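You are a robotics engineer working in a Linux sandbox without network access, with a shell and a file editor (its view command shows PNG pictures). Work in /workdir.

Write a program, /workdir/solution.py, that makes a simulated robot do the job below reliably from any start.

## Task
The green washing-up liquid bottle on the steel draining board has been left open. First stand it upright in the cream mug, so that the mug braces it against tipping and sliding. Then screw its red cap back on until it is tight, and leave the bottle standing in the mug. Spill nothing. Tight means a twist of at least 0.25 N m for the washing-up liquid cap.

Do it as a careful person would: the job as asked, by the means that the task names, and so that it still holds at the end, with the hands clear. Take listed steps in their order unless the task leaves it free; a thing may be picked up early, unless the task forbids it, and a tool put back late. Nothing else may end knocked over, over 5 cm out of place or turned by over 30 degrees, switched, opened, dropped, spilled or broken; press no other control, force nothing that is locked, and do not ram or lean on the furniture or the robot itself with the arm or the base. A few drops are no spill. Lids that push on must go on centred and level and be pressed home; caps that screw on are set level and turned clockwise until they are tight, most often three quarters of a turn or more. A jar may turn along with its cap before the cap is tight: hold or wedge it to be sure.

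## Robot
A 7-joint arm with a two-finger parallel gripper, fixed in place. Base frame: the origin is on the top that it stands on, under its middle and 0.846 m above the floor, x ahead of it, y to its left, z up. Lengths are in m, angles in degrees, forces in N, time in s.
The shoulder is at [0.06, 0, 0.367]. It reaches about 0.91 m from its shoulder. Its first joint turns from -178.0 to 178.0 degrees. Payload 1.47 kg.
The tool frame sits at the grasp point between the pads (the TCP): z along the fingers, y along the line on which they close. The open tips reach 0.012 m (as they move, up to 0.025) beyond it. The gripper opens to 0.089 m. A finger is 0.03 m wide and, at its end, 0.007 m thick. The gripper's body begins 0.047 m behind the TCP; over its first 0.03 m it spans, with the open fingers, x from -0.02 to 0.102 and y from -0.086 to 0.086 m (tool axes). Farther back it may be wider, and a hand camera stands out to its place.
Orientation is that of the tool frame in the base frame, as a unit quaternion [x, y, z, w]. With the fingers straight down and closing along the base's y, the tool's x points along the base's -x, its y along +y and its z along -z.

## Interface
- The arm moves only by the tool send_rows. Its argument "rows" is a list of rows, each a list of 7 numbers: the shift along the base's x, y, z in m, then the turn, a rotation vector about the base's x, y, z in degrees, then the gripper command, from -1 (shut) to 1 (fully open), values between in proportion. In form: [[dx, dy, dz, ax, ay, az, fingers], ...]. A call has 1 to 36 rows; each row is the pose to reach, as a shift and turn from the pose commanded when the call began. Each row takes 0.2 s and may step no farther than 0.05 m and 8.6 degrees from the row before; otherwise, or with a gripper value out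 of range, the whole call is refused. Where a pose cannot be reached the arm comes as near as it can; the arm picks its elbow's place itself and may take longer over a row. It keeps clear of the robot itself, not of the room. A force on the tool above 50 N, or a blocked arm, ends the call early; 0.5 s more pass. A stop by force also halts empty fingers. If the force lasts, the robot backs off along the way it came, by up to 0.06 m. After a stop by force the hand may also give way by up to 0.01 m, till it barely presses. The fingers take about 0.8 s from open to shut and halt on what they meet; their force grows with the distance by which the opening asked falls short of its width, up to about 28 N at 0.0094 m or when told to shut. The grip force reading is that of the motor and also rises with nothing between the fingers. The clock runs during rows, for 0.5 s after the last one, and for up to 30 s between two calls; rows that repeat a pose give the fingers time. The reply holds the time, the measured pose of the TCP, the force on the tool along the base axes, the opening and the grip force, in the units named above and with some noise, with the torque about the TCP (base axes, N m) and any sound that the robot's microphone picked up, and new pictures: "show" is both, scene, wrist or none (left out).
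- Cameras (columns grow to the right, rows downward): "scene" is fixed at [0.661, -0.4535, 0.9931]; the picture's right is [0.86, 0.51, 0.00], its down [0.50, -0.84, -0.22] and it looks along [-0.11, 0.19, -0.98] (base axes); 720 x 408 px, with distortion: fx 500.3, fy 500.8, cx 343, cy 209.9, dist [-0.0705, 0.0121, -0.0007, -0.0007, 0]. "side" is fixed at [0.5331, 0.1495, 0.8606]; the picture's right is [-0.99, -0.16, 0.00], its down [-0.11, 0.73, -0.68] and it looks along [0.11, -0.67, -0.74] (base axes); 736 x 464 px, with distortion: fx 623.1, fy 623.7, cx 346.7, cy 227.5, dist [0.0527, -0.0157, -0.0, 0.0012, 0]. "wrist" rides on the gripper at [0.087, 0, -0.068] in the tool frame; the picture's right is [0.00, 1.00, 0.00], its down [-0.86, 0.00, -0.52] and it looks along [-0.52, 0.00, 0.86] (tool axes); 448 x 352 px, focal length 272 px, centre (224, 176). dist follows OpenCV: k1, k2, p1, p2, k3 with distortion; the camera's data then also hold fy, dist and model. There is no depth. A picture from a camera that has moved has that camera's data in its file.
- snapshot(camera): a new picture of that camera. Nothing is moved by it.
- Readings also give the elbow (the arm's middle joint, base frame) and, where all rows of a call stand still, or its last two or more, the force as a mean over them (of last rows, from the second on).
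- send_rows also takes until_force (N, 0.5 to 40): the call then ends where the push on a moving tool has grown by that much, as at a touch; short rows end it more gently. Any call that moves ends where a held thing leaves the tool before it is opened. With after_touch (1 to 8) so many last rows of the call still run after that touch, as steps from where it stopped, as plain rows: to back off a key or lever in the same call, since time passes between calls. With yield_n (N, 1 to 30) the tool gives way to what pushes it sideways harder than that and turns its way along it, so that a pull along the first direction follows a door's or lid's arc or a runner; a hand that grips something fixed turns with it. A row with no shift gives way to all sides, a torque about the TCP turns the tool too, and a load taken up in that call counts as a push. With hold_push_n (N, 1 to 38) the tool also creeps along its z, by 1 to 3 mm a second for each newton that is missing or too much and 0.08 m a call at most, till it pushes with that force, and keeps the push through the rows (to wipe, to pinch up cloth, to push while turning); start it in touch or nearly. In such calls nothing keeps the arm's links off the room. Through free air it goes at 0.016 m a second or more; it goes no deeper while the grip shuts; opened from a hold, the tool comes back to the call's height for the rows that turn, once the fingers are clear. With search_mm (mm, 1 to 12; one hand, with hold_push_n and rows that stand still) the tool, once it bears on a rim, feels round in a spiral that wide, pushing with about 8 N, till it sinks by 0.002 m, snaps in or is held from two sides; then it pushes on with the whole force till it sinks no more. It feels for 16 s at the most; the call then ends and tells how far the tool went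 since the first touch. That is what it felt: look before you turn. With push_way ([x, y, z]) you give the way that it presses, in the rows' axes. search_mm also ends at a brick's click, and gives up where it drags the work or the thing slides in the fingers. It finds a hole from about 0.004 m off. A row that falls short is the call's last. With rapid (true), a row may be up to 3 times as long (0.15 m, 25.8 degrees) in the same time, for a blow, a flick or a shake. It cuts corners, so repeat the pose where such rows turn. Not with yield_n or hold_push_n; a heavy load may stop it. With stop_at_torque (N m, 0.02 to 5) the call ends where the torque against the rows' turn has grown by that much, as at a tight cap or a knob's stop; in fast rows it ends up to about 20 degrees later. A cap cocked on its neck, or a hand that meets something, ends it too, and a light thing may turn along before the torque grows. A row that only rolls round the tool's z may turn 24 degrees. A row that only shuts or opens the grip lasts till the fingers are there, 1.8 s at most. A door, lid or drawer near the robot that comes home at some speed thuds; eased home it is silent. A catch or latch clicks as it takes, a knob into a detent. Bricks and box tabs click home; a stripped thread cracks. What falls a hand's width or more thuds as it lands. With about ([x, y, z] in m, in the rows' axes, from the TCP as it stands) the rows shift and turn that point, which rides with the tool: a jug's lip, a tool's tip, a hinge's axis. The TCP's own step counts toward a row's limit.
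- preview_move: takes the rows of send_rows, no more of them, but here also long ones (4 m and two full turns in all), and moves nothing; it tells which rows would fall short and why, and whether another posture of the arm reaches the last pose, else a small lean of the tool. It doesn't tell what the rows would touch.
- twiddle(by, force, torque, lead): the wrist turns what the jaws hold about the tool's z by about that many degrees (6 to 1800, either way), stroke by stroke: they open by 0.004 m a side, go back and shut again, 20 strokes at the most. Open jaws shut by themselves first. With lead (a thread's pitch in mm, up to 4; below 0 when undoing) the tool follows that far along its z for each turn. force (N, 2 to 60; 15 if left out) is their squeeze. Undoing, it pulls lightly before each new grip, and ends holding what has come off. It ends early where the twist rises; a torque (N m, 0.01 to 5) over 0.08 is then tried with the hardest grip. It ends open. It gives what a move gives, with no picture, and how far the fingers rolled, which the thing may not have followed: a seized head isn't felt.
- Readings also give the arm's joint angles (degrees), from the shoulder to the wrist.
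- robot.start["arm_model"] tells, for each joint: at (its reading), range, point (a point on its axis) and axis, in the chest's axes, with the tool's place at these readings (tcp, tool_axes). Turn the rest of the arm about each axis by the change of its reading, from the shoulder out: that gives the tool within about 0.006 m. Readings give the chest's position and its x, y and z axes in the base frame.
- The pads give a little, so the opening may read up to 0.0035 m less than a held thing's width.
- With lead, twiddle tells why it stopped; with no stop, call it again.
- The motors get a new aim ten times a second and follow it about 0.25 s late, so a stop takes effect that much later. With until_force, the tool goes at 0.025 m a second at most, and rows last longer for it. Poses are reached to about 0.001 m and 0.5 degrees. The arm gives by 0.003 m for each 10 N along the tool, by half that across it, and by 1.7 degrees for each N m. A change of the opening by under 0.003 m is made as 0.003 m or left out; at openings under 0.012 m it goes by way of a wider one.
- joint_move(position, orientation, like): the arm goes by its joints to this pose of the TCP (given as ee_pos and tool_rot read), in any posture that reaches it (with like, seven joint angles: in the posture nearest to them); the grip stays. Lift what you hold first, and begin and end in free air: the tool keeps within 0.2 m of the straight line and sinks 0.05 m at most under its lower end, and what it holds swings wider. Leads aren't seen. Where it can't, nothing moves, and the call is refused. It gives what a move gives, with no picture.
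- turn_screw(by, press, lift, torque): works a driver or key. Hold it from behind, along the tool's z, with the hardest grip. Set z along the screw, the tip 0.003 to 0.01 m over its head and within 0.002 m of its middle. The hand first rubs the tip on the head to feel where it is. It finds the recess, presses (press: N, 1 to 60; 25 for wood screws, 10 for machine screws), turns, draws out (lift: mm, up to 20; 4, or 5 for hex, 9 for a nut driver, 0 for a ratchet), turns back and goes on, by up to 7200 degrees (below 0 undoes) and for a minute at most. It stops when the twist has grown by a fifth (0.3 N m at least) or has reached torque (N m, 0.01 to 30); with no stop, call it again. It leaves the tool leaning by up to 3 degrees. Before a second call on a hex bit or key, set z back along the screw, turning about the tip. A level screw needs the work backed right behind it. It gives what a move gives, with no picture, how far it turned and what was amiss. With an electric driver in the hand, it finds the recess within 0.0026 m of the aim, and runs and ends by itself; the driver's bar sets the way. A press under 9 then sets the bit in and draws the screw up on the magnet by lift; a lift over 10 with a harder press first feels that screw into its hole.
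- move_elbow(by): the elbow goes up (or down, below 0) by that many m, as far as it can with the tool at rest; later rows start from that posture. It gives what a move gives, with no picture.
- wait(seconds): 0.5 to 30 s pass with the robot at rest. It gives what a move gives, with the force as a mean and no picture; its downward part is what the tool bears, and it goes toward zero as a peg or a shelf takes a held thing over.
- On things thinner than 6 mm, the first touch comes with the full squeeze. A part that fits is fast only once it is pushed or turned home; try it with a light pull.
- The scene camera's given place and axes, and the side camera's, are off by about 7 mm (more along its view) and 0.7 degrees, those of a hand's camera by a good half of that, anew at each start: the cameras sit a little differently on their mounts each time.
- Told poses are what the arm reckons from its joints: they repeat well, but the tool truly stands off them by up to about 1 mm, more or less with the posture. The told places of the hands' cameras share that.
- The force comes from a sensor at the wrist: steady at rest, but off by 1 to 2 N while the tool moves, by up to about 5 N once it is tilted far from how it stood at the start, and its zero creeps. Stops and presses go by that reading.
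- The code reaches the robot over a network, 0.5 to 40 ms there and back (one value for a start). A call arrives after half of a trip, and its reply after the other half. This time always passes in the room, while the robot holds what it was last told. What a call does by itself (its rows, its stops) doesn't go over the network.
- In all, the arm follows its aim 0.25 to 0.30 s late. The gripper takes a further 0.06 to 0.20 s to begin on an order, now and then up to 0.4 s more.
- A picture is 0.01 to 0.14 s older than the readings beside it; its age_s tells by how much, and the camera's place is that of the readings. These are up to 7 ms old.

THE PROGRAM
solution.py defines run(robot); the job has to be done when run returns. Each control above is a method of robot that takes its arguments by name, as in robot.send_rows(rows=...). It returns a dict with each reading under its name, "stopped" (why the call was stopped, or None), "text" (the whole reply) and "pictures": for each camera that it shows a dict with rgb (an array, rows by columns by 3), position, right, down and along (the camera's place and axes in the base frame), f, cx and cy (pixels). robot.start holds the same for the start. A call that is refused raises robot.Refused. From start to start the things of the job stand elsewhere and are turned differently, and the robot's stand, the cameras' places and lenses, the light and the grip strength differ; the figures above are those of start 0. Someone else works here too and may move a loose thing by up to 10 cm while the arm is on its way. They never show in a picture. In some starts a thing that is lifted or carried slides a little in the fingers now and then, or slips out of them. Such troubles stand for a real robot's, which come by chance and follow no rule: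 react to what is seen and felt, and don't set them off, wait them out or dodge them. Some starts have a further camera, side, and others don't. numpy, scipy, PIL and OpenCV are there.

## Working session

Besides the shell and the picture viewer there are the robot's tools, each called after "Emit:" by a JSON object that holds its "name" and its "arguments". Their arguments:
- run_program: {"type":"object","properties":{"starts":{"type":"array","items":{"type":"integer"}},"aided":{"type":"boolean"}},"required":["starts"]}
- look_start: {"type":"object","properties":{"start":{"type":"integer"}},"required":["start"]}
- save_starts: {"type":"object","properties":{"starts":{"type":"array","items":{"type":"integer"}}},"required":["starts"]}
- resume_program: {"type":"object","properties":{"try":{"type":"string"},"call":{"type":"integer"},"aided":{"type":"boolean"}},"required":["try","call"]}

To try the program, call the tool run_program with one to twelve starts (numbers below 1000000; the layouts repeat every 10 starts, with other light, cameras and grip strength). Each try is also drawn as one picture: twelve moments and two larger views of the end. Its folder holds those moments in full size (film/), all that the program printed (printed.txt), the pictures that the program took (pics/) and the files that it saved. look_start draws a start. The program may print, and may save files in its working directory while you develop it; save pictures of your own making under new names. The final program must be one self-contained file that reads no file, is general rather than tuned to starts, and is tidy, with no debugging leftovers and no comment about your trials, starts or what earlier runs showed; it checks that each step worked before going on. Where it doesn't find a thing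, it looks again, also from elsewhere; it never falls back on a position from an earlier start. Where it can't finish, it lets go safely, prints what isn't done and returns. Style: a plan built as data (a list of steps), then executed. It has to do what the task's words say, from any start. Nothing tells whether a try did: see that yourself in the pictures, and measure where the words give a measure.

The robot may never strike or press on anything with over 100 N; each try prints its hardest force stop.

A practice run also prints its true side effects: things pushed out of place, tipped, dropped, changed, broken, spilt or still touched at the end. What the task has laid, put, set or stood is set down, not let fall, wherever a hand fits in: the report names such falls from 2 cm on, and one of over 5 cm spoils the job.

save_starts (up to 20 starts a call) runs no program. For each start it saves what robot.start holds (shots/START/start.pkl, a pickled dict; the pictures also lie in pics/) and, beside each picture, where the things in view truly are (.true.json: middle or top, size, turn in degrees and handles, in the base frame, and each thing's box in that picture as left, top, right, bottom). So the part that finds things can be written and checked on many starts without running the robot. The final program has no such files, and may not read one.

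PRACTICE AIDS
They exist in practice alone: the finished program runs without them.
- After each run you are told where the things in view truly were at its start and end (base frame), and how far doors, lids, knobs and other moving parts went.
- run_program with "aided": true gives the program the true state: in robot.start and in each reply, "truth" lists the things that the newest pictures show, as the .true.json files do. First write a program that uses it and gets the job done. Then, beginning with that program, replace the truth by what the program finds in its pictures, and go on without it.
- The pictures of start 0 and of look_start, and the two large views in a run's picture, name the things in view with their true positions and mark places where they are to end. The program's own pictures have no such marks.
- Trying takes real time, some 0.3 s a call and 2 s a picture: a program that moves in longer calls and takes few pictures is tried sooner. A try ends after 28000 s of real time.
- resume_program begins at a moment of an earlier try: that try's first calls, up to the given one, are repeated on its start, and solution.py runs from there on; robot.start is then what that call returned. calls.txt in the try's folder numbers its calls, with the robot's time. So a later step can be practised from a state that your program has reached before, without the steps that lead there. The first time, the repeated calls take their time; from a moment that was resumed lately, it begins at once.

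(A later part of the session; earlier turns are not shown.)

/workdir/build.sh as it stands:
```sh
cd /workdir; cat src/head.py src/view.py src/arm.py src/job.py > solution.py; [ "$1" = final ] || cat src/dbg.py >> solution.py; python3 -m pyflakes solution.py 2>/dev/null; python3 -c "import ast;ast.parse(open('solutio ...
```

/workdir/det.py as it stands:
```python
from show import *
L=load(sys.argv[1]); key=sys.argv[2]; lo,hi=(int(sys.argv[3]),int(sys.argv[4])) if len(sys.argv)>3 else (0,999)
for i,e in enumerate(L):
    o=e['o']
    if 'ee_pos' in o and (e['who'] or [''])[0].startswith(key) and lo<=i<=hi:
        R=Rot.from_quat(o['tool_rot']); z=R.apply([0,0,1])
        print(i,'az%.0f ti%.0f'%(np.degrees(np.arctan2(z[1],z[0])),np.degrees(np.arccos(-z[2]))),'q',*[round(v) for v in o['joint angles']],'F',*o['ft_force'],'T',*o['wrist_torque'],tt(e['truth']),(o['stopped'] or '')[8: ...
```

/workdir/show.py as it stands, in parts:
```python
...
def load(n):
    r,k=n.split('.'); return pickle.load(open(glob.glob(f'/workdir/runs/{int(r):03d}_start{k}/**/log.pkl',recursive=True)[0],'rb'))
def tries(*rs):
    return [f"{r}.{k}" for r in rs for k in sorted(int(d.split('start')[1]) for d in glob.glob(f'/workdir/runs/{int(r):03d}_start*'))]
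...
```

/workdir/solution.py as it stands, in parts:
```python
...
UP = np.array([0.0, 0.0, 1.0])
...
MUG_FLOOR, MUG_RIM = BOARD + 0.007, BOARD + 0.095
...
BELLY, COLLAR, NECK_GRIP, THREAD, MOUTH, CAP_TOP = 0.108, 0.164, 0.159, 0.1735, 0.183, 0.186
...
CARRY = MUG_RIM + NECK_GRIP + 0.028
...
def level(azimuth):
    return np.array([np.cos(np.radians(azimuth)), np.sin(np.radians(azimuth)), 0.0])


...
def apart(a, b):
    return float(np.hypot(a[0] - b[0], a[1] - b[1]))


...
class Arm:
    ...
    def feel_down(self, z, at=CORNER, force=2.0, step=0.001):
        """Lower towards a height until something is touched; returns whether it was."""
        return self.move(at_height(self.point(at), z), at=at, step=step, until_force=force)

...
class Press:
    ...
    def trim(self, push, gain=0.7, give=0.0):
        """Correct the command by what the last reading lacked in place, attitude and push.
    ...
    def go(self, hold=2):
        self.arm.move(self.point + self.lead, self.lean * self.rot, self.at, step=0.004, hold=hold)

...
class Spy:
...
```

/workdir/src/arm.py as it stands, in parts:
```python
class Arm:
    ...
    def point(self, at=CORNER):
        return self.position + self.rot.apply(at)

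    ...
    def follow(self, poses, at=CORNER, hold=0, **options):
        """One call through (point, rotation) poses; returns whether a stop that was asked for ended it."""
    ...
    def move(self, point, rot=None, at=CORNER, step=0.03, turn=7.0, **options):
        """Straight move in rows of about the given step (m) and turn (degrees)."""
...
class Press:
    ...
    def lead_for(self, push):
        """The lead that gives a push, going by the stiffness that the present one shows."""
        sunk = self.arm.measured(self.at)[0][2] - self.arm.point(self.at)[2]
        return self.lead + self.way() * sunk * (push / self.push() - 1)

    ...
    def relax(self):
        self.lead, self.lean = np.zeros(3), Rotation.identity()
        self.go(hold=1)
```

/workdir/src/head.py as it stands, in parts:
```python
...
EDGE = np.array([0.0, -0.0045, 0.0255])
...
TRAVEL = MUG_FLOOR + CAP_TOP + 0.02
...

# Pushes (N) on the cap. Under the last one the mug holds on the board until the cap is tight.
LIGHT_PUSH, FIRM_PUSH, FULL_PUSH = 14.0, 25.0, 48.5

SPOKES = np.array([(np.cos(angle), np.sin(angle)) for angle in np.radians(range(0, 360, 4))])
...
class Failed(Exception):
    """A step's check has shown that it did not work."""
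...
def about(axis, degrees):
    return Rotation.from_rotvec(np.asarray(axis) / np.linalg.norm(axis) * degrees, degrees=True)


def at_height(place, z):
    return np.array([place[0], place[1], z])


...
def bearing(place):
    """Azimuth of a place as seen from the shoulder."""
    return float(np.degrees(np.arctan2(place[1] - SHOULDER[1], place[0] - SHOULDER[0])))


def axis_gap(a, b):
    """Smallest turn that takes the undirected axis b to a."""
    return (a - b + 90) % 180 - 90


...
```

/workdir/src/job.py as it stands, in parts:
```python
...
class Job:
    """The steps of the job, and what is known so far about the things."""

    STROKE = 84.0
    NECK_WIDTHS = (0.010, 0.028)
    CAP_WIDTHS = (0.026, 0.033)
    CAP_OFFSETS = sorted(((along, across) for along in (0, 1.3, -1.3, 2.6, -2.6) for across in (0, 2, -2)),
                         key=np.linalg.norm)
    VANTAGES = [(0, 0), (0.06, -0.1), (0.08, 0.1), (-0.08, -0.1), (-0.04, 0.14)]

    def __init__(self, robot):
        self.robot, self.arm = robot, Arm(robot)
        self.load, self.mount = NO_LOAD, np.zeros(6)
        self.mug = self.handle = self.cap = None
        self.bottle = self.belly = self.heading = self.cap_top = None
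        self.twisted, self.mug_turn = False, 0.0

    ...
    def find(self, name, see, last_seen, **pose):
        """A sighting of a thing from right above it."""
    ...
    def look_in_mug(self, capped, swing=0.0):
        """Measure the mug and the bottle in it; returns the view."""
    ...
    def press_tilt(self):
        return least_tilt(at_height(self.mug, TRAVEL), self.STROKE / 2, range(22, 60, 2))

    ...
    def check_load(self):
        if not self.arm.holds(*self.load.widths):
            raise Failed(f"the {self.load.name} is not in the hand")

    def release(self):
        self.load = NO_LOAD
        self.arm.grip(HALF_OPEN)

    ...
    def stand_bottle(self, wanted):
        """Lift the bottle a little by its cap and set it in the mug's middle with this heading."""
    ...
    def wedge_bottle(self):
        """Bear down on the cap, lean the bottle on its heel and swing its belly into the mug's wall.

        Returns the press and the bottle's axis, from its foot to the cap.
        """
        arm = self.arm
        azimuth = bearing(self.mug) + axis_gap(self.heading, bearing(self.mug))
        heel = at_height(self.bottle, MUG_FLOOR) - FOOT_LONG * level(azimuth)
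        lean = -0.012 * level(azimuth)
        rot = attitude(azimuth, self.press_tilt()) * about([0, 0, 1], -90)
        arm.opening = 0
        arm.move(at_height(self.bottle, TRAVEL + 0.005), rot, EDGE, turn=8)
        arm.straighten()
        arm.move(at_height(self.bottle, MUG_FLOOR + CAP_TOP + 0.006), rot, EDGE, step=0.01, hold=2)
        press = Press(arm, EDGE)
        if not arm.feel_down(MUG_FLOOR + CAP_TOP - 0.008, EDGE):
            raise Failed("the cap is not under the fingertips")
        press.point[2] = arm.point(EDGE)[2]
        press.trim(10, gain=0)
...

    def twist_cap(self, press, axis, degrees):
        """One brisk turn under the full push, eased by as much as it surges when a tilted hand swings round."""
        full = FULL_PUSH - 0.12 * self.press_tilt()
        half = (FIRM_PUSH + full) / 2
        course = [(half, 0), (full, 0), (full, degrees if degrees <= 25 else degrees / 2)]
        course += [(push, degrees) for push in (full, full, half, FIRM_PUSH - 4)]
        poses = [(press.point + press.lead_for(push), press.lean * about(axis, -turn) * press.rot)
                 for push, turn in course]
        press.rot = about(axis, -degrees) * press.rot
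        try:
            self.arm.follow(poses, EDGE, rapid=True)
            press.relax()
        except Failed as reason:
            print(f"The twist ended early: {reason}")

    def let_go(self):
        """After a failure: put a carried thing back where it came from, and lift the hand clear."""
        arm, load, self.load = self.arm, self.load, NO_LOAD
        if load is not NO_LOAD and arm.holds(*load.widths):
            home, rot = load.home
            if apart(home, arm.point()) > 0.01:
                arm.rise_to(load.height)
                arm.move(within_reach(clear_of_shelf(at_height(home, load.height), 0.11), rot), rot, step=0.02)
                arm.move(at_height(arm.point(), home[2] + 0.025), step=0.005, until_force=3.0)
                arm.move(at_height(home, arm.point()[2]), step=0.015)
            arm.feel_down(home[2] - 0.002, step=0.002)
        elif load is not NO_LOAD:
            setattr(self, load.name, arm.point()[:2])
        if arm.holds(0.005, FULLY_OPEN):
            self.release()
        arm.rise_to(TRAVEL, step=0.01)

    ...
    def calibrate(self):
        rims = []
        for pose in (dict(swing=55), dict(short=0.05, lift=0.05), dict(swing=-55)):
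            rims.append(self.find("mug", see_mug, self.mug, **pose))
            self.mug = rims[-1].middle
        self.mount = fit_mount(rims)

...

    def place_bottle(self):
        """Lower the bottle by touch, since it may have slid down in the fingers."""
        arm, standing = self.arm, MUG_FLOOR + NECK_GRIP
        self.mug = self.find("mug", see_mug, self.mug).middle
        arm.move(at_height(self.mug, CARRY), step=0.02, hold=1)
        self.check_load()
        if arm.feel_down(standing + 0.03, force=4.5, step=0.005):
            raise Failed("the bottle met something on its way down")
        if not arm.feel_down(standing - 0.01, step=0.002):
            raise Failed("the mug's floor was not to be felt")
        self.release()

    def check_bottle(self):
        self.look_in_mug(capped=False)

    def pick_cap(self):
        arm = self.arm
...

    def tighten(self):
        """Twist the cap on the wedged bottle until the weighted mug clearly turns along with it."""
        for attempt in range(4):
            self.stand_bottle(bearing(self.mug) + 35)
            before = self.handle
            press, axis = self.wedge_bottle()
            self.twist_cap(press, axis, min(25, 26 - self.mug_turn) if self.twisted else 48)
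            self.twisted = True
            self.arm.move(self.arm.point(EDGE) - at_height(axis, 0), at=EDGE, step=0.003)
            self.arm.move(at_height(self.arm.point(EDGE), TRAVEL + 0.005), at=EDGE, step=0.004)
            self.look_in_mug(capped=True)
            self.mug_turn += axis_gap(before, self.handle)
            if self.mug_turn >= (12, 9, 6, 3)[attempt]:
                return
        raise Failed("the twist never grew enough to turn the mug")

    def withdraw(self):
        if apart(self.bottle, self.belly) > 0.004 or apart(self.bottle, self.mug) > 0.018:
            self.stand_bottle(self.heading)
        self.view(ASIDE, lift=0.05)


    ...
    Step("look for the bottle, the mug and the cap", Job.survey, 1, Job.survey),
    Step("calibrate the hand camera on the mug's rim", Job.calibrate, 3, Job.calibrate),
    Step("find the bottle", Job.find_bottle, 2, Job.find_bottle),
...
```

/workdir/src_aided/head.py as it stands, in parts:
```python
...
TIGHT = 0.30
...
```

```bash
cd /workdir && python3 - <<'EOF'
s=open('src/job.py').read()
a=s.index("    def twist_cap("); b=s.index("    def let_go(")
s=s[:a]+'''    def twist_cap(self, degrees, **options):
        """Give the cap one brisk turn under the full push, easing off as the arm stiffens on its way round.

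        Returns whether a torque that was asked for ended it.
        """
        press, axis = self.wedge_bottle()
        arm, half, before, felt = self.arm, (FIRM_PUSH + FULL_PUSH) / 2, press.rot, False
        course = [(half, 0), (FULL_PUSH, 0), (FULL_PUSH, min(degrees, self.FLICK))]
        course += [(push, degrees) for push in (FULL_PUSH, FULL_PUSH, half, FIRM_PUSH)]
        poses = [(press.point + press.lead_for(push - 0.07 * turn), press.lean * about(axis, -turn) * before)
                 for push, turn in course]
        press.rot = about(axis, -degrees) * before
        try:
            felt = arm.follow(poses, EDGE, rapid=True, **options)
            if not felt:
                press.relax()
        except Failed as reason:
            print(f"The twist ended early: {reason}")
        self.twisted += np.degrees((arm.rot * before.inv()).magnitude())
        arm.move(arm.point(EDGE) - at_height(axis, 0), at=EDGE, step=0.003)
        arm.move(at_height(arm.point(EDGE), TRAVEL + 0.005), at=EDGE, step=0.004)
        return felt

'''+s[b:]
a=s.index("    def tighten("); b=s.index("    def withdraw(")
s=s[:a]+'''    def tighten(self):
        """Twist the cap home, then again until the wrist feels it tight or the weighted mug turns along."""
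        for clear_turn in (12, 9, 6, 3):
            self.stand_bottle(bearing(self.mug) + 35)
            before = self.handle
            if self.twisted < self.FLICK:
                felt = self.twist_cap(2 * self.FLICK - self.twisted)
            else:
                felt = self.twist_cap(min(self.FLICK, self.MUG_LEEWAY - self.mug_turn), stop_at_torque=TIGHT)
            self.look_in_mug(capped=True)
            self.mug_turn += axis_gap(before, self.handle)
            if felt or self.mug_turn >= clear_turn:
                return
        raise Failed("the cap never felt tight")

'''+s[b:]
s=s.replace("    STROKE = 84.0\n","    # Degrees: a stroke with the cap gripped, a brisk row under the full push, and what the mug may turn in all.\n    STROKE, FLICK, MUG_LEEWAY = 84.0, 24.0, 26.0\n")
s=s.replace("self.twisted, self.mug_turn = False, 0.0","self.twisted = self.mug_turn = 0.0")
open('src/job.py','w').write(s)
s=open('src/head.py').read()
s=s.replace("14.0, 25.0, 48.5\n","14.0, 25.0, 46.0\nTIGHT = 0.25\n")
s=s.replace("# Pushes (N) on the cap. Under the last one the mug holds on the board until the cap is tight.","# Pushes (N) on the cap. Under the last one the mug holds on the board until the cap is tight (N m).")
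open('src/head.py','w').write(s)
EOF
sh build.sh
```

```text
904 solution.py
```

Emit:
{"name": "run_program", "arguments": {"starts": [56,71,76,77,78,80,81,82,83,84,85,89], "aided": true}}

```text
start 56: the program ran to its end; ended at 250 s after 130 calls; force stops 0; side effects: none; picture: runs/074_start56/film.png
truly, at the start (base frame, m): washing-up liquid bottle middle [0.795, -0.409, 0.143], turned 156.0 degrees; china mug top [0.634, -0.247, 0.059], turned -67.0 degrees
truly, at the end (base frame, m): washing-up liquid bottle middle [0.632, -0.256, 0.15], turned -9.0 degrees; washing-up liquid cap middle [0.632, -0.256, 0.237], turned 93.0 degrees; mug middle [0.639, -0.267, 0.099], turned -74.0 degrees
truly, parts that move: cold tap lever turns from 0 (shut) to 60 (open) degrees: -0 at the start, -0 to -0 on the way, -0 at the end; cold tap spout turns from 0 (shut) to 60 (open) degrees: 0 at the start, 0 to 0 on the way, 0 at the end
The bottle stands in the mug with its cap tight.

start 71: the program ran to its end; ended at 243 s after 127 calls; force stops 0; side effects: none; picture: runs/074_start71/film.png
truly, at the start (base frame, m): washing-up liquid bottle middle [0.757, -0.431, 0.143], turned -177.0 degrees; china mug top [0.706, -0.178, 0.059], turned 69.0 degrees; washing-up liquid cap middle [0.594, -0.368, 0.06], turned 135.0 degrees
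truly, at the end (base frame, m): washing-up liquid bottle middle [0.705, -0.186, 0.15], turned 3.0 degrees; china mug top [0.706, -0.18, 0.059], turned 64.0 degrees; washing-up liquid cap middle [0.705, -0.186, 0.237], turned 128.0 degrees; mug middle [0.714, -0.164, 0.099], turned 64.0 degrees
The bottle stands in the mug with its cap tight.

start 76: the program ran to its end; ended at 261 s after 138 calls; force stops 0; side effects: none; picture: runs/074_start76/film.png
truly, at the start (base frame, m): washing-up liquid bottle middle [0.795, -0.409, 0.143], turned 156.0 degrees; china mug top [0.634, -0.247, 0.059], turned -67.0 degrees
truly, at the end (base frame, m): washing-up liquid bottle middle [0.631, -0.259, 0.15], turned -12.0 degrees; washing-up liquid cap middle [0.631, -0.259, 0.237], turned 93.0 degrees; mug middle [0.637, -0.27, 0.099], turned -82.0 degrees
truly, parts that move: cold tap lever turns from 0 (shut) to 60 (open) degrees: -0 at the start, -0 to -0 on the way, -0 at the end; cold tap spout turns from 0 (shut) to 60 (open) degrees: 0 at the start, 0 to 0 on the way, 0 at the end
Could not pick up the bottle: stopped in row 6: the held thing left the tool; the commanded pose is now the measured one
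The bottle stands in the mug with its cap tight.

start 77: the program ran to its end; ended at 257 s after 136 calls; force stops 0; side effects: none; picture: runs/074_start77/film.png
truly, at the start (base frame, m): washing-up liquid bottle middle [0.648, -0.507, 0.143], turned 50.0 degrees; china mug top [0.648, -0.274, 0.059], turned 74.0 degrees
truly, at the end (base frame, m): washing-up liquid bottle middle [0.645, -0.285, 0.15], turned -11.0 degrees; china mug top [0.648, -0.278, 0.059], turned 67.0 degrees; washing-up liquid cap middle [0.645, -0.285, 0.237], turned 71.0 degrees; mug middle [0.655, -0.261, 0.099], turned 67.0 degrees
The bottle stands in the mug with its cap tight.

start 78: the program ran to its end; ended at 245 s after 130 calls; force stops 0; side effects: none; picture: runs/074_start78/film.png
truly, at the start (base frame, m): washing-up liquid bottle middle [0.641, -0.24, 0.143], turned 11.0 degrees; china mug top [0.718, -0.18, 0.059], turned 31.0 degrees
truly, at the end (base frame, m): washing-up liquid bottle middle [0.717, -0.188, 0.15], turned -174.0 degrees; china mug top [0.718, -0.183, 0.059], turned 25.0 degrees; washing-up liquid cap middle [0.717, -0.188, 0.237], turned 128.0 degrees; mug middle [0.735, -0.175, 0.099], turned 25.0 degrees
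truly, parts that move: cold tap spout turns from 0 (shut) to 60 (open) degrees: 0 at the start, 0 to 0 on the way, 0 at the end
The bottle stands in the mug with its cap tight.

start 80: the program ran to its end; ended at 211 s after 109 calls; force stops 0; side effects: none; picture: runs/074_start80/film.png
truly, at the start (base frame, m): washing-up liquid bottle middle [0.733, -0.46, 0.143], turned -173.0 degrees; china mug top [0.7, -0.247, 0.059], turned -152.0 degrees; washing-up liquid cap middle [0.594, -0.368, 0.06], turned 135.0 degrees
truly, at the end (base frame, m): washing-up liquid bottle middle [0.696, -0.262, 0.15], turned -27.0 degrees; washing-up liquid cap middle [0.696, -0.262, 0.237], turned 104.0 degrees; mug middle [0.684, -0.258, 0.099], turned -164.0 degrees
The bottle stands in the mug with its cap tight.

start 81: the program ran to its end; ended at 247 s after 129 calls; force stops 0; side effects: none; picture: runs/074_start81/film.png
truly, at the start (base frame, m): washing-up liquid bottle middle [0.757, -0.431, 0.143], turned -177.0 degrees; china mug top [0.706, -0.178, 0.059], turned 69.0 degrees
truly, at the end (base frame, m): washing-up liquid bottle middle [0.705, -0.188, 0.15], turned -2.0 degrees; china mug top [0.706, -0.181, 0.059], turned 61.0 degrees; washing-up liquid cap middle [0.705, -0.188, 0.237], turned 119.0 degrees; mug middle [0.715, -0.166, 0.099], turned 61.0 degrees
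truly, parts that move: pedal bin lid turns from 0 (shut) to 75 (open) degrees: -0 at the start, -0 to -0 on the way, -0 at the end
Could not calibrate the hand camera on the mug's rim: it found no way there; nothing moved
The bottle stands in the mug with its cap tight.

start 82: the program ran to its end; ended at 202 s after 103 calls; force stops 0; side effects: none; picture: runs/074_start82/film.png
truly, at the start (base frame, m): washing-up liquid bottle middle [0.614, -0.235, 0.143], turned 144.0 degrees; china mug top [0.792, -0.206, 0.059], turned -179.0 degrees
truly, at the end (base frame, m): washing-up liquid bottle middle [0.788, -0.221, 0.15], turned -25.0 degrees; washing-up liquid cap middle [0.788, -0.221, 0.237], turned 96.0 degrees; mug middle [0.775, -0.208, 0.099], turned 169.0 degrees
truly, parts that move: cold tap spout turns from 0 (shut) to 60 (open) degrees: 0 at the start, 0 to 0 on the way, 0 at the end; cold tap lever turns from 0 (shut) to 60 (open) degrees: -0 at the start, -0 to -0 on the way, -0 at the end
The bottle stands in the mug with its cap tight.

start 83: the program ran to its end; ended at 233 s after 122 calls; force stops 0; side effects: none; picture: runs/074_start83/film.png
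truly, at the start (base frame, m): washing-up liquid bottle middle [0.811, -0.323, 0.143], turned 90.0 degrees; china mug top [0.638, -0.242, 0.059], turned 166.0 degrees; mug middle [0.62, -0.237, 0.099], turned 166.0 degrees
truly, at the end (base frame, m): washing-up liquid bottle middle [0.634, -0.256, 0.15], turned -26.0 degrees; china mug top [0.638, -0.247, 0.059], turned 154.0 degrees; washing-up liquid cap middle [0.634, -0.256, 0.237], turned 95.0 degrees; mug middle [0.622, -0.239, 0.099], turned 154.0 degrees
truly, parts that move: cold tap spout turns from 0 (shut) to 60 (open) degrees: 0 at the start, 0 to 0 on the way, 0 at the end; cold tap lever turns from 0 (shut) to 60 (open) degrees: -0 at the start, -0 to -0 on the way, -0 at the end
The bottle stands in the mug with its cap tight.

start 84: the program ran to its end; ended at 286 s after 151 calls; force stops 1, the hardest at 50 N; side effects: none; picture: runs/074_start84/film.png
truly, at the start (base frame, m): washing-up liquid bottle middle [0.742, -0.437, 0.143], turned 58.0 degrees; china mug top [0.754, -0.209, 0.059], turned 145.0 degrees
truly, at the end (base frame, m): washing-up liquid bottle middle [0.754, -0.223, 0.15], turned -25.0 degrees; washing-up liquid cap middle [0.754, -0.223, 0.237], turned 92.0 degrees; mug middle [0.746, -0.201, 0.099], turned 133.0 degrees
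truly, parts that move: cold tap spout turns from 0 (shut) to 60 (open) degrees: 0 at the start, 0 to 0 on the way, 0 at the end
Could not stand the bottle in the mug: the bottle met something on its way down
Could not stand the bottle in the mug: the bottle met something on its way down
The twist ended early: stopped in row 6: the force on the tool passed its limit at 50 N (the readings are from after the stop); the commanded pose is now the measured one
The bottle stands in the mug with its cap tight.

start 85: the program ran to its end; ended at 211 s after 106 calls; force stops 0; side effects: none; picture: runs/074_start85/film.png
truly, at the start (base frame, m): washing-up liquid bottle middle [0.66, -0.39, 0.143], turned 26.0 degrees; china mug top [0.824, -0.17, 0.059], turned -44.0 degrees
truly, at the end (base frame, m): washing-up liquid bottle middle [0.821, -0.188, 0.15], turned 151.0 degrees; washing-up liquid cap middle [0.821, -0.188, 0.237], turned 88.0 degrees; mug middle [0.833, -0.195, 0.099], turned -68.0 degrees
truly, parts that move: cold tap spout turns from 0 (shut) to 60 (open) degrees: 0 at the start, 0 to 0 on the way, 0 at the end; cold tap lever turns from 0 (shut) to 60 (open) degrees: -0 at the start, -0 to -0 on the way, -0 at the end; pedal bin lid turns from 0 (shut) to 75 (open) degrees: -0 at the start, -0 to -0 on the way, -0 at the end
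The bottle stands in the mug with its cap tight.

start 89: the program ran to its end; ended at 250 s after 133 calls; force stops 0; side effects: none; picture: runs/074_start89/film.png
truly, at the start (base frame, m): washing-up liquid bottle middle [0.707, -0.379, 0.143], turned -109.0 degrees; china mug top [0.674, -0.209, 0.059], turned 108.0 degrees
truly, at the end (base frame, m): washing-up liquid bottle middle [0.672, -0.22, 0.15], turned 175.0 degrees; washing-up liquid cap middle [0.672, -0.22, 0.237], turned 116.0 degrees; mug middle [0.673, -0.195, 0.099], turned 97.0 degrees
The bottle stands in the mug with its cap tight.
```

```bash
cd /workdir && python3 rounds.py 74; python3 show.py 74.84 8 62; python3 det.py 74.81 '' 0 8 | cut -c1-130
```

```text
74.56 [101] off -2.9,0.6 jamB-26 253>270 B-6 M-3 F24.7>24.8 
      [126] off -1.0,0.2 jamB-27 271>271 B6 M-4 F24.1>2.2 stopped in row 4: the torque g
74.71 [99] off -2.8,1.0 jamB-28 251>267 B-7 M-5 F25.1>22.1 
      [123] off 0.0,0.0 jamB-27 267>267 B11 M0 F24.9>2.9 stopped in row 4: the torque g
74.76 [109] off -2.0,0.4 jamB-28 252>269 B-12 M-9 F25.3>24.9 
      [134] off -2.3,-1.6 jamB-24 270>269 B1 M-6 F24.6>2.0 stopped in row 4: the torque g
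74.77 [108] off -2.3,-1.6 jamB-23 253>268 B-9 M-6 F25.0>22.7 
      [132] off -2.1,-0.7 jamB-24 268>268 B4 M-1 F24.3>3.0 stopped in row 5: the torque g
74.78 [99] off -3.2,0.1 jamB-27 251>268 B-8 M-5 F24.6>23.6 
      [124] off 0.0,0.0 jamB-25 268>269 B11 M-1 F24.8>3.1 stopped in row 4: the torque g
74.80 [104] off -2.4,-1.5 jamB-24 252>270 B-16 M-12 F23.9>22.9 
74.81 [100] off -1.9,0.7 jamB-29 251>268 B-9 M-6 F24.7>23.3 
      [124] off 0.0,0.0 jamB-27 269>269 B8 M-2 F24.5>2.8 stopped in row 4: the torque g
74.82 [98] off -0.9,0.3 jamB-27 253>271 B-17 M-12 F24.8>24.1 
74.83 [116] off -3.4,-1.3 jamB-22 252>270 B-16 M-12 F23.5>24.7 
74.84 [147] off -3.2,0.1 jamB-26 251>268 B-19 M-12 F24.4>2.3 r6@50
74.85 [100] off -2.2,-0.1 jamB-27 254>271 B-26 M-23 F24.4>25.2 
74.89 [105] off -2.9,0.8 jamB-26 251>268 B-16 M-9 F24.2>23.5 
      [129] off -0.3,-1.0 jamB-25 268>268 B5 M-2 F24.1>2.3 stopped in row 4: the torque g
8 19 find_bot 708,-402,265 F-0.1 w88.8 * B 742,-437,143 58 | M 754,-209,59 145 | C 629,-332,60 135  
9 22 turn_bot 742,-436,250 F-0.1 w46.5 * B 742,-437,143 58 | M 754,-209,59 145 | C 629,-332,60 135  
10 23 turn_bot 742,-437,211 F0.1 w46.5  B 742,-437,143 58 | M 754,-209,59 145 | C 629,-332,60 135  
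11 25 turn_bot 742,-436,212 F2.4 w20.7  B 741,-436,143 70 t1 | M 754,-209,59 145 | C 629,-332,60 135  
12 28 turn_bot 741,-436,213 F2.3 w19.9  B 742,-436,143 135 t1 | M 754,-209,59 145 | C 629,-332,60 135  
13 29 turn_bot 741,-437,211 F-0.4 w46.5  B 743,-435,143 135 | M 754,-209,59 145 | C 629,-332,60 135  
14 30 turn_bot 741,-437,265 F0.5 w46.5  B 743,-435,143 135 | M 754,-209,59 145 | C 629,-332,60 135  
15 31 turn_bot 741,-437,265 F-0.2 w46.5  B 743,-435,143 135 | M 754,-209,59 145 | C 629,-332,60 135  OOR
16 33 turn_bot 707,-414,265 F-0.2 w88.8 * B 743,-435,143 135 | M 754,-209,59 145 | C 629,-332,60 135  
17 35 pick_bot 741,-435,250 F-0.1 w45.9 * B 743,-435,143 135 | M 754,-209,59 145 | C 629,-332,60 135  
18 37 pick_bot 741,-435,210 F0.0 w45.9  B 743,-435,143 135 | M 754,-209,59 145 | C 629,-332,60 135  
19 38 pick_bot 742,-434,211 F0.0 w17.1  B 742,-435,143 135 | M 754,-209,59 145 | C 629,-332,60 135  
20 40 pick_bot 741,-434,236 F-1.0 w17.1  B 742,-435,168 135 | M 754,-209,59 145 | C 629,-332,60 135  
21 41 pick_bot 710,-404,236 F-0.9 w17.1  B 711,-405,169 135 | M 754,-209,59 145 | C 629,-332,60 135  
22 43 place_bo 711,-404,334 F-1.2 w17.1  B 711,-404,266 135 | M 754,-209,59 145 | C 629,-332,60 135  
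23 46 place_bo 666,-183,334 F-1.0 w14.8 * B 670,-184,261 167 t1 | M 754,-209,59 145 | C 629,-332,60 135  
24 48 place_bo 754,-208,333 F-1.2 w14.8  B 758,-209,260 167 t1 | M 754,-209,59 145 | C 629,-332,60 135  
25 50 place_bo 754,-207,305 F-1.9 w14.8  B 757,-208,231 167 t1 | M 755,-209,59 145 | C 629,-332,60 135 8: the force on the tool changed by 
26 51 let_go 754,-208,336 F-1.3 w14.8  B 758,-209,263 167 t1 | M 755,-209,59 145 | C 629,-332,60 135  
27 54 let_go 711,-405,337 F-1.2 w14.8  B 714,-407,264 138 t1 | M 755,-209,59 145 | C 629,-332,60 135  
28 58 let_go 711,-404,238 F-1.0 w14.8  B 714,-407,164 140 t1 | M 755,-209,59 145 | C 629,-332,60 135  
29 60 let_go 742,-434,237 F-0.8 w14.8  B 745,-437,164 140 t1 | M 755,-209,59 145 | C 629,-332,60 135  
30 63 let_go 743,-435,217 F0.0 w14.8  B 746,-437,144 140 t1 | M 755,-209,59 145 | C 629,-332,60 135 13: the force on the tool changed b 
31 64 let_go 743,-435,217 F-0.1 w46.5  B 747,-438,143 140 | M 755,-209,59 145 | C 629,-332,60 135  
32 66 let_go 742,-434,265 F-0.5 w46.5  B 747,-438,143 140 | M 755,-209,59 145 | C 629,-332,60 135  
33 67 find_bot 707,-412,266 F-0.2 w88.8 * B 747,-438,143 140 | M 755,-209,59 145 | C 629,-332,60 135  
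34 69 pick_bot 746,-438,250 F-0.2 w45.9 * B 747,-438,143 140 | M 755,-209,59 145 | C 629,-332,60 135  
35 70 pick_bot 746,-438,211 F-0.2 w45.9  B 747,-438,143 140 | M 755,-209,59 145 | C 629,-332,60 135  
36 72 pick_bot 745,-438,211 F-0.1 w16.8  B 747,-439,143 140 | M 755,-209,59 145 | C 629,-332,60 135  
37 74 pick_bot 746,-438,236 F-1.2 w16.8  B 748,-439,168 140 | M 755,-209,59 145 | C 629,-332,60 135  
38 75 pick_bot 710,-403,237 F-1.2 w16.8  B 712,-404,169 140 | M 755,-209,59 145 | C 629,-332,60 135  
39 77 place_bo 711,-403,334 F-1.1 w14.8  B 714,-406,261 137 t2 | M 755,-209,59 145 | C 629,-332,60 135  
40 80 place_bo 665,-182,335 F-1.2 w14.8 * B 669,-183,261 162 t2 | M 755,-209,59 145 | C 629,-332,60 135  
41 82 place_bo 755,-208,334 F-1.2 w14.8  B 759,-210,261 162 t2 | M 755,-209,59 145 | C 629,-332,60 135  
42 84 place_bo 754,-208,305 F-2.3 w14.8  B 757,-209,232 162 t1 | M 757,-209,59 145 | C 629,-332,60 135 9: the force on the tool changed by 
43 85 let_go 754,-208,336 F-1.3 w14.8  B 758,-210,263 162 t1 | M 757,-209,59 145 | C 629,-332,60 135  
44 88 let_go 712,-403,336 F-1.2 w14.8  B 715,-406,263 137 t2 | M 757,-209,59 145 | C 629,-332,60 135  
45 92 let_go 712,-403,238 F-1.0 w14.8  B 715,-406,165 137 t2 | M 757,-209,59 145 | C 629,-332,60 135  
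46 94 let_go 746,-439,238 F-1.3 w14.8  B 749,-441,165 137 t2 | M 757,-209,59 145 | C 629,-332,60 135  
47 97 let_go 747,-438,216 F-0.2 w14.8  B 751,-441,144 137 t2 | M 757,-209,59 145 | C 629,-332,60 135 13: the force on the tool changed b 
48 98 let_go 747,-438,216 F-0.2 w46.5  B 752,-443,143 137 | M 757,-209,59 145 | C 629,-332,60 135  
49 100 let_go 747,-438,265 F-0.6 w46.5  B 752,-443,143 137 | M 757,-209,59 145 | C 629,-332,60 135  
50 101 find_bot 712,-416,265 F-0.2 w88.8 * B 752,-443,143 137 | M 757,-209,59 145 | C 629,-332,60 135  
51 103 pick_bot 747,-438,250 F-0.2 w45.9 * B 752,-443,143 137 | M 757,-209,59 145 | C 629,-332,60 135  
52 104 pick_bot 751,-443,211 F-0.1 w45.9  B 752,-443,143 137 | M 757,-209,59 145 | C 629,-332,60 135  
53 106 pick_bot 751,-443,211 F0.0 w17.1  B 752,-443,143 137 | M 757,-209,59 145 | C 629,-332,60 135  
54 108 pick_bot 752,-442,236 F-1.0 w14.8  B 752,-443,150 138 | M 757,-209,59 145 | C 629,-332,60 135  
55 110 pick_bot 752,-442,229 F0.5 w14.8  B 753,-443,143 138 | M 757,-209,59 145 | C 629,-332,60 135 6: the force on the tool changed by 
56 111 pick_bot 752,-442,229 F0.0 w45.9  B 753,-443,143 138 | M 757,-209,59 145 | C 629,-332,60 135  
57 112 pick_bot 751,-442,264 F-0.6 w45.9  B 753,-443,143 138 | M 757,-209,59 145 | C 629,-332,60 135  
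58 114 pick_bot 713,-416,265 F-0.2 w88.8 * B 753,-443,143 138 | M 757,-209,59 145 | C 629,-332,60 135  
59 116 pick_bot 747,-437,249 F-0.1 w46.5 * B 753,-443,143 138 | M 757,-209,59 145 | C 629,-332,60 135  
60 117 pick_bot 751,-442,210 F0.0 w46.5  B 753,-443,143 138 | M 757,-209,59 145 | C 629,-332,60 135  
61 119 pick_bot 751,-442,211 F0.1 w17.1  B 752,-443,143 138 | M 757,-209,59 145 | C 629,-332,60 135  
62 121 pick_bot 751,-442,236 F-1.1 w17.1  B 753,-443,168 138 | M 757,-209,59 145 | C 629,-332,60 135  
0 az-0 ti0 q -83 -9 4 119 1 70 101 F 0.0 0.0 0.0 T 0.0 0.0 0.0 B 757,-431,143 -177 | M 706,-178,59 69  
1 az0 tinan q -118 -53 88 91 53 91 151 F -0.2 -0.3 0.2 T 0.03 -0.03 -0.01 B 757,-431,143 -177 | M 706,-178,59 69  
2 az45 ti0 q -118 -53 88 91 53 91 150 F 0.1 -0.1 0.0 T 0.01 0.01 0.0 B 757,-431,143 -177 | M 706,-178,59 69  
3 az2 ti20 q -7 1 10 118 -1 40 1 F 0.1 -0.1 -0.1 T 0.01 0.01 -0.01 B 757,-431,143 -177 | M 706,-178,59 69  
4 az39 ti30 q -32 28 7 91 31 52 -83 F -0.1 -0.1 -0.1 T 0.02 -0.03 0.0 B 757,-431,143 -177 | M 706,-178,59 69 | C 594,-368,60 135  
5 az-16 ti30 q -13 2 -3 124 0 24 0 F 0.1 0.0 -0.2 T 0.0 0.0 0.0 B 757,-431,143 -177 | M 706,-178,59 69 | C 594,-368,60 135  
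6 az-70 ti30 q 4 28 -11 92 -29 51 82 F 0.0 0.1 -0.1 T -0.02 0.01 0.0 B 757,-431,143 -177 | M 706,-178,59 69 | C 594,-368,60 135  
7 az-32 ti30 q -37 45 8 70 -8 36 5 F -0.1 0.3 0.0 T -0.04 -0.01 -0.01 B 757,-431,143 -177 | M 706,-178,59 69 | C 594,-368,60 135  
8 az3 ti45 q -59 60 40 61 -3 32 -47 F 0.0 0.0 -0.3 T 0.0 -0.02 -0.01 B 757,-431,143 -177 | M 706,-178,59 69 | C 594,-368,60 135  /workdir/det.py:7: RuntimeWarning: invalid value encountered in arccos
  print(i,'az%.0f ti%.0f'%(np.degrees(np.arctan2(z[1],z[0])),np.degrees(np.arccos(-z[2]))),'q',*[round(v) for v in o['joint angles']],'F',*o['ft_force'],'T',*o['wrist_torque'],tt(e['truth']),(o['stopped'] or '')[8:40],[l[:200] for l in o['text'].split('\n') if 'reach' in l] or '')
```

```bash
cd /workdir && python3 - <<'EOF'
from show import *
seen=set()
for n in tries('54','56','58','69','74'):
    try: L=load(n)
    except Exception as e: continue
    k=n.split('.')[1]
    jm=[(i,e['who'][0]) for i,e in enumerate(L) if e['name']=='joint_move']
    if k in seen: continue
    seen.add(k)
    q=lambda i:[round(v) for v in L[i]['o']['joint angles']]
    if jm or int(k)>=76: print(n,L[0]['o']['ee_pos'],q(0),[(i,w,q(i-1),round(L[i]['o']['t']-L[i-1]['o']['t'],1)) for i,w in jm])
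print(len(seen))
EOF
```

```text
54.33 [0.379, 0.0349, 0.4512] [80, -52, -43, 122, -33, 100, -137] [(2, 'calibrate', [124, -44, -97, 91, -44, 85, -149], 3.7), (5, 'calibrate', [4, 0, -5, 123, 28, 36, -54], 1.8)]
54.35 [0.3018, -0.3401, 0.4605] [-59, -12, 4, 107, 1, 84, 125] [(2, 'calibrate', [34, 18, -37, 94, 11, 72, 175], 4.1)]
54.40 [0.4355, 0.0123, 0.4131] [79, -45, -54, 120, -35, 90, -145] [(2, 'calibrate', [125, -40, -100, 92, -40, 82, -152], 3.7)]
54.41 [0.2725, -0.4374, 0.3796] [-63, 2, -1, 106, 0, 72, 116] [(2, 'calibrate', [34, 18, -36, 94, 11, 72, 176], 4.2)]
54.42 [0.3668, 0.0145, 0.4178] [77, -59, -44, 129, -37, 99, -136] [(2, 'calibrate', [124, -47, -94, 91, -47, 87, -148], 3.7)]
54.43 [0.2745, -0.4464, 0.396] [-63, 3, -1, 102, 0, 75, 116] [(2, 'calibrate', [35, 18, -38, 94, 11, 72, 175], 4.9), (5, 'calibrate', [6, -1, -6, 124, 28, 34, -52], 1.8)]
54.44 [0.3208, -0.3915, 0.3728] [-57, -1, 1, 111, 0, 70, 124] [(2, 'calibrate', [34, 18, -37, 94, 11, 72, 175], 4.2)]
54.45 [0.4767, -0.1435, 0.4141] [-66, -11, 43, 111, 7, 77, 155] [(2, 'calibrate', [34, 18, -37, 94, 11, 72, 175], 4.1)]
54.46 [0.3908, 0.025, 0.4628] [86, -55, -45, 118, -37, 104, -135] [(2, 'calibrate', [124, -51, -91, 91, -50, 89, -146], 3.7), (5, 'calibrate', [3, -1, -4, 123, 28, 35, -52], 1.8)]
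54.47 [0.2957, -0.43, 0.4169] [-60, 2, -1, 100, 0, 78, 119] [(2, 'calibrate', [34, 18, -36, 94, 11, 72, 176], 4.2), (5, 'calibrate', [6, -1, -6, 124, 27, 34, -50], 1.7)]
54.48 [0.4483, -0.1179, 0.4245] [-43, -16, 23, 116, 6, 79, 158] [(2, 'calibrate', [-120, -62, 81, 90, 62, 98, 146], 3.6)]
54.49 [0.327, -0.3271, 0.4542] [-44, -11, -6, 108, -1, 83, 130] [(2, 'calibrate', [34, 18, -36, 94, 11, 72, 175], 4.1), (5, 'calibrate', [4, 0, -6, 122, 30, 38, -60], 2.0)]
56.50 [0.2145, -0.3893, 0.4622] [-70, -11, 2, 107, 0, 84, 111] [(2, 'calibrate', [34, 18, -37, 94, 11, 72, 175], 4.1)]
56.51 [0.3841, -0.2582, 0.3862] [-45, -12, 6, 120, 1, 72, 140] [(2, 'calibrate', [34, 18, -37, 94, 11, 72, 175], 4.2)]
56.52 [0.3945, -0.2419, 0.3684] [-49, -12, 12, 123, 3, 69, 142] [(2, 'calibrate', [34, 18, -37, 94, 11, 72, 175], 4.2)]
56.53 [0.4196, -0.2382, 0.3834] [-45, -9, 10, 117, 2, 72, 145] [(2, 'calibrate', [35, 18, -37, 94, 11, 72, 175], 4.2), (5, 'calibrate', [7, 0, -9, 123, 29, 36, -55], 1.9)]
56.54 [0.4567, -0.0076, 0.4161] [80, -43, -58, 116, -35, 90, -149] [(2, 'calibrate', [125, -40, -101, 92, -39, 82, -152], 3.7)]
56.55 [0.3717, 0.123, 0.3941] [65, -35, -33, 132, -19, 79, -140] [(2, 'calibrate', [-5, 15, 9, 94, -3, 71, -175], 4.2), (110, 'tighten', [8, -3, -5, 130, -25, 22, -54], 1.8)]
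56.56 [0.138, -0.3438, 0.4442] [-84, -24, 5, 121, 2, 83, 101] [(2, 'calibrate', [-119, -57, 86, 90, 56, 94, 149], 3.7)]
56.57 [0.2125, -0.2988, 0.4324] [-70, -28, 5, 126, 2, 82, 114] [(2, 'calibrate', [-118, -54, 88, 90, 54, 92, 150], 3.7)]
56.58 [0.1872, -0.4089, 0.4188] [-75, -10, 2, 113, 0, 77, 107] [(2, 'calibrate', [34, 18, -36, 94, 11, 72, 175], 4.2)]
56.59 [0.3921, 0.0053, 0.439] [82, -57, -47, 122, -39, 102, -137] [(2, 'calibrate', [124, -50, -91, 91, -49, 88, -146], 3.7), (5, 'calibrate', [2, 0, -4, 122, 30, 37, -59], 1.9)]
58.60 [0.2104, -0.3355, 0.3918] [-71, -22, 4, 128, 2, 74, 113] [(6, 'calibrate', [31, 99, -142, 121, 81, 157, 176], 4.3)]
58.61 [0.3904, -0.0325, 0.3773] [66, -53, -50, 132, -38, 89, -148] [(2, 'calibrate', [126, -38, -102, 92, -38, 81, -153], 3.7)]
58.62 [0.3057, -0.3819, 0.4534] [-59, -5, 1, 101, 0, 83, 123] [(2, 'calibrate', [34, 18, -37, 94, 11, 72, 176], 4.2)]
58.63 [0.3106, -0.3547, 0.4272] [-57, -9, 2, 110, 0, 79, 125] [(2, 'calibrate', [34, 18, -36, 94, 11, 72, 176], 4.2)]
58.64 [0.2354, -0.3327, 0.4526] [-67, -20, 4, 116, 1, 84, 116] [(4, 'calibrate', [51, 79, -137, 121, 61, 139, 172], 4.2)]
58.65 [0.4228, -0.1285, 0.4585] [-39, -19, 16, 114, 5, 84, 156] [(2, 'calibrate', [-119, -57, 85, 90, 57, 94, 148], 3.7)]
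58.66 [0.3637, 0.0772, 0.4681] [80, -48, -39, 120, -28, 99, -133] [(2, 'calibrate', [125, -40, -100, 92, -39, 82, -152], 3.7)]
58.67 [0.3828, 0.0851, 0.3807] [69, -41, -42, 133, -26, 80, -140] [(2, 'calibrate', [128, -32, -110, 93, -30, 77, -157], 3.8)]
58.68 [0.2989, -0.3656, 0.4173] [-59, -8, 2, 111, 0, 77, 123] [(2, 'calibrate', [34, 18, -37, 94, 11, 72, 175], 4.1)]
58.69 [0.4537, -0.2105, 0.3902] [-38, -6, 10, 113, 1, 73, 151] [(2, 'calibrate', [34, 18, -37, 94, 11, 72, 175], 4.1)]
69.70 [0.4403, -0.235, 0.4057] [-38, -6, 6, 111, 1, 75, 148] [(2, 'calibrate', [34, 18, -37, 94, 11, 72, 175], 4.2)]
69.71 [0.3686, -0.1904, 0.3879] [-41, -23, 8, 129, 3, 74, 145] [(2, 'calibrate', [-118, -55, 87, 90, 55, 93, 150], 3.6)]
69.72 [0.3325, -0.294, 0.4673] [-41, -14, -5, 109, -1, 86, 134] [(2, 'calibrate', [34, 18, -36, 94, 11, 72, 175], 4.1)]
69.73 [0.344, -0.3099, 0.4653] [-44, -11, -3, 106, -1, 85, 133] [(2, 'calibrate', [34, 18, -37, 94, 11, 72, 175], 4.2), (5, 'calibrate', [9, 0, -10, 123, 28, 35, -53], 1.8)]
69.74 [0.4111, -0.0663, 0.3999] [70, -54, -53, 125, -41, 94, -151] [(2, 'calibrate', [124, -43, -97, 92, -43, 84, -150], 3.8)]
69.75 [0.4165, -0.0898, 0.366] [-36, -22, 18, 131, 7, 70, 159] [(2, 'calibrate', [-120, -62, 81, 90, 61, 98, 147], 3.9)]
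69.79 [0.3845, 0.1085, 0.3963] [68, -36, -38, 130, -21, 80, -141] [(2, 'calibrate', [-5, 15, 9, 94, -2, 71, -176], 4.1)]
74.76 [0.3808, 0.0196, 0.3802] [76, -57, -48, 133, -39, 92, -137] [(2, 'calibrate', [125, -44, -97, 91, -44, 85, -149], 3.7), (5, 'calibrate', [3, -1, -4, 123, 28, 35, -52], 1.8), (29, 'check_bottle', [-48, -6, 52, 132, -77, 18, 98], 2.6)]
74.77 [0.3917, 0.0053, 0.4526] [82, -56, -46, 119, -37, 103, -138] [(2, 'calibrate', [124, -48, -92, 91, -48, 88, -147], 3.5), (5, 'calibrate', [5, -1, -6, 124, 27, 33, -50], 1.7)]
74.78 [0.3363, -0.3562, 0.4533] [-54, -5, 2, 102, 0, 83, 128] [(2, 'calibrate', [34, 18, -36, 94, 11, 72, 175], 4.2), (128, 'tighten', [4, 0, 0, 122, -14, 36, -58], 1.9)]
74.80 [0.3125, -0.3106, 0.4022] [-56, -15, 4, 120, 1, 75, 128] [(2, 'calibrate', [34, 18, -36, 94, 11, 72, 175], 4.2)]
74.81 [0.1451, -0.422, 0.3728] [-83, -9, 4, 119, 1, 70, 101] [(3, 'calibrate', [-118, -53, 88, 91, 53, 91, 150], 3.8)]
74.82 [0.3192, -0.0276, 0.4576] [-76, -61, 34, 128, 31, 106, 131] [(2, 'calibrate', [-118, -50, 91, 91, 50, 89, 152], 3.7)]
74.83 [0.4388, 0.0078, 0.4033] [79, -46, -55, 121, -36, 89, -145] [(2, 'calibrate', [125, -41, -100, 92, -40, 82, -151], 3.7), (5, 'calibrate', [7, 0, -8, 123, 29, 35, -54], 1.8)]
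74.84 [0.3865, -0.0641, 0.4036] [61, -52, -48, 128, -36, 92, -155] [(2, 'calibrate', [126, -36, -105, 92, -35, 80, -154], 3.9)]
74.85 [0.2619, -0.442, 0.4216] [-64, 1, -1, 100, 0, 79, 114] [(2, 'calibrate', [34, 18, -36, 94, 11, 72, 176], 4.2)]
74.89 [0.3687, -0.0619, 0.4176] [-95, -66, 46, 127, 43, 105, 121] [(2, 'calibrate', [-120, -63, 80, 89, 63, 99, 146], 3.8)]
49
```

```bash
cd /workdir && python3 - <<'EOF'
s=open('src/job.py').read()
a=s.index("    def place_bottle("); b=s.index("    def check_bottle(")
s=s[:a]+'''    def place_bottle(self):
        """Lower the bottle by touch, since it may have slid in the fingers; where it meets the rim, try aside."""
        arm, standing = self.arm, MUG_FLOOR + NECK_GRIP
        for outward in (0.0, -0.004, -0.008, 0.004):
            self.mug = self.find("mug", see_mug, self.mug).middle
            arm.move(at_height(self.mug, CARRY) + outward * level(bearing(self.mug)), step=0.02, hold=1)
            self.check_load()
            if not arm.feel_down(standing + 0.03, force=4.5, step=0.005):
                break
        else:
            raise Failed("the bottle does not pass the mug's rim")
        if not arm.feel_down(standing - 0.01, step=0.002):
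            raise Failed("the mug's floor was not to be felt")
        self.release()

'''+s[b:]
s=s.replace("Job.calibrate, 3, Job.calibrate","Job.calibrate, 5, Job.calibrate")
open('src/job.py','w').write(s)
open('src/exp3.py','w').write('''
def turned(job):
    t=job.robot.truth; B,C,M=t['washing-up liquid bottle'],t['washing-up liquid cap'],t['mug']
    return '%.0f B%.0f M%.0f'%((ZERO-C['yaw']+B['yaw'])%360,B['yaw'],M['yaw'])
def run(robot):
    global ZERO
    spy=Spy(robot); job=Job(spy); arm=job.arm; spy.snapshot(camera='wrist'); job.mug=np.array(spy.truth['washing-up liquid bottle']['centre'][:2])
    job.calibrate()
    t=spy.truth; B,C=t['washing-up liquid bottle'],t['washing-up liquid cap']
    T=[(.7,-.247,246),(.706,-.178,247),(.792,-.206,248),(.638,-.242,248),(.754,-.209,249),(.824,-.17,248),(.634,-.247,245),(.648,-.274,248),(.718,-.18,248),(.674,-.209,247)]
    ZERO=min(T,key=lambda t:apart(t,job.mug))[2]+C['yaw']-B['yaw']
    for X in (0.02,0.03,0.05):
        p,r=arm.point(EDGE),arm.rot
        print('air',X,[arm.follow([(p,about(UP,s*(k+1))*arm.rot) for k in range(12)],EDGE,stop_at_torque=X) for s in (-1,1)])
    for total in TOTALS:
        job.stand_bottle(bearing(job.mug) + 35)
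        press, axis = job.wedge_bottle(); u=axis/np.linalg.norm(axis)
        press.trim(PUSH); press.go()
        Ts=[]
        for _ in range(10):
            o=spy.wait(seconds=0.5); Ts.append((np.array(o['wrist_torque'])+np.cross(-arm.rot.apply(EDGE),o['ft_force']))@u)
        pre=np.mean(Ts[3:]); a=turned(job)
        try:
            felt=arm.follow([(press.point+press.lead,press.lean*about(axis,-RATE*(k+1))*press.rot) for k in range(24)],EDGE,stop_at_torque=max(0.02,total-pre))
        except Failed as e: felt=str(e)
        st=(arm.reply['stopped'] or '')[8:17]; F=arm.reply['ft_force'][2]; b=turned(job); Tend=np.array(arm.reply['wrist_torque'])@u
        if not felt: press.rot=about(axis,-24*RATE)*press.rot; press.relax()
        arm.move(arm.point(EDGE) - at_height(axis, 0), at=EDGE, step=0.003)
        arm.move(at_height(arm.point(EDGE), TRAVEL + 0.005), at=EDGE, step=0.004)
        z=np.mean([np.array(spy.wait(seconds=0.5)['wrist_torque'])@u for _ in range(6)])
        print('total',total,'pre %.3f (first %.3f) zero %.3f'%(pre,Ts[0],z),a,'->',b,felt,st,F,'Tend %.2f'%Tend)
''')
EOF
sh build.sh; cat src/exp3.py >> solution.py; echo "TOTALS=(0.16,0.19,0.22,0.25,0.28,0.31); PUSH=30; RATE=1.0" >> solution.py; sed -i 's/^EDGE = .*/EDGE = np.array([0.0, 0.009, 0.025])/; s/arm.opening = 0$/arm.opening = 0.018/; s/range(22, 60, 2)/range(14, 60, 2)/' solution.py; grep -c "arm.opening = 0.018" solution.py
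```

```text
907 solution.py
1
```

Emit:
{"name": "resume_program", "arguments": {"try": "069_start56", "call": 107, "aided": true}}

```text
start 56: the program crashed; ended at 211 s after 4 calls; force stops 0; side effects: none; picture: runs/075_start56/film.png
truly, at the start (base frame, m): washing-up liquid bottle middle [0.795, -0.409, 0.143], turned 156.0 degrees; china mug top [0.634, -0.247, 0.059], turned -67.0 degrees
truly, at the end (base frame, m): washing-up liquid bottle middle [0.634, -0.247, 0.15], turned 11.0 degrees; washing-up liquid cap middle [0.634, -0.247, 0.237], turned 135.0 degrees; mug middle [0.641, -0.263, 0.099], turned -67.0 degrees
Traceback (most recent call last):
  File "solution.py", line 915, in run
    job.calibrate()
    ~~~~~~~~~~~~~^^
  File "solution.py", line 717, in calibrate
    self.mount = fit_mount(rims)
                 ~~~~~~~~~^^^^^^
  File "solution.py", line 316, in fit_mount
    raise Failed("the views of the mug disagree")
<run_path>.Failed: the views of the mug disagree
```

```bash
cd /workdir && sed -i 's/^    job.calibrate()$/    for _ in range(4):\n        try: job.calibrate(); break\n        except Failed: pass/' src/exp3.py solution.py; grep -n -A2 "for _ in range(4):$" solution.py | tail -4
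```

```text
--
915:    for _ in range(4):
916-        try: job.calibrate(); break
917-        except Failed: pass
```

Emit:
{"name": "resume_program", "arguments": {"try": "069_start56", "call": 107, "aided": true}}

```text
start 56: the program ran to its end; ended at 594 s after 244 calls; force stops 0; side effects: none; picture: runs/076_start56/film.png
truly, at the start (base frame, m): washing-up liquid bottle middle [0.795, -0.409, 0.143], turned 156.0 degrees; china mug top [0.634, -0.247, 0.059], turned -67.0 degrees
truly, at the end (base frame, m): washing-up liquid bottle middle [0.629, -0.258, 0.15], turned -26.0 degrees; china mug top [0.633, -0.249, 0.059], turned -72.0 degrees; washing-up liquid cap middle [0.629, -0.258, 0.237], turned 90.0 degrees; mug middle [0.639, -0.266, 0.099], turned -72.0 degrees
air 0.02 [True, True]
air 0.03 [True, False]
air 0.05 [False, True]
total 0.16 pre -0.068 (first -0.058) zero -0.053 253 B-15 M-67 -> 253 B-17 M-67 True in row 10 1.3 Tend -0.05
total 0.19 pre -0.069 (first -0.059) zero -0.043 253 B-17 M-67 -> 254 B-21 M-68 True in row 24 0.5 Tend -0.03
total 0.22 pre -0.055 (first -0.061) zero -0.034 253 B-17 M-68 -> 255 B-21 M-68 True in row 22 1.1 Tend -0.01
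total 0.25 pre -0.046 (first -0.023) zero -0.050 255 B-19 M-69 -> 256 B-26 M-70 True in row 21 1.0 Tend -0.04
total 0.28 pre -0.049 (first -0.020) zero -0.042 256 B-18 M-70 -> 256 B-24 M-71 False  28.4 Tend 0.20
total 0.31 pre -0.072 (first -0.073) zero -0.052 256 B-18 M-70 -> 257 B-25 M-72 False  30.0 Tend 0.19
```

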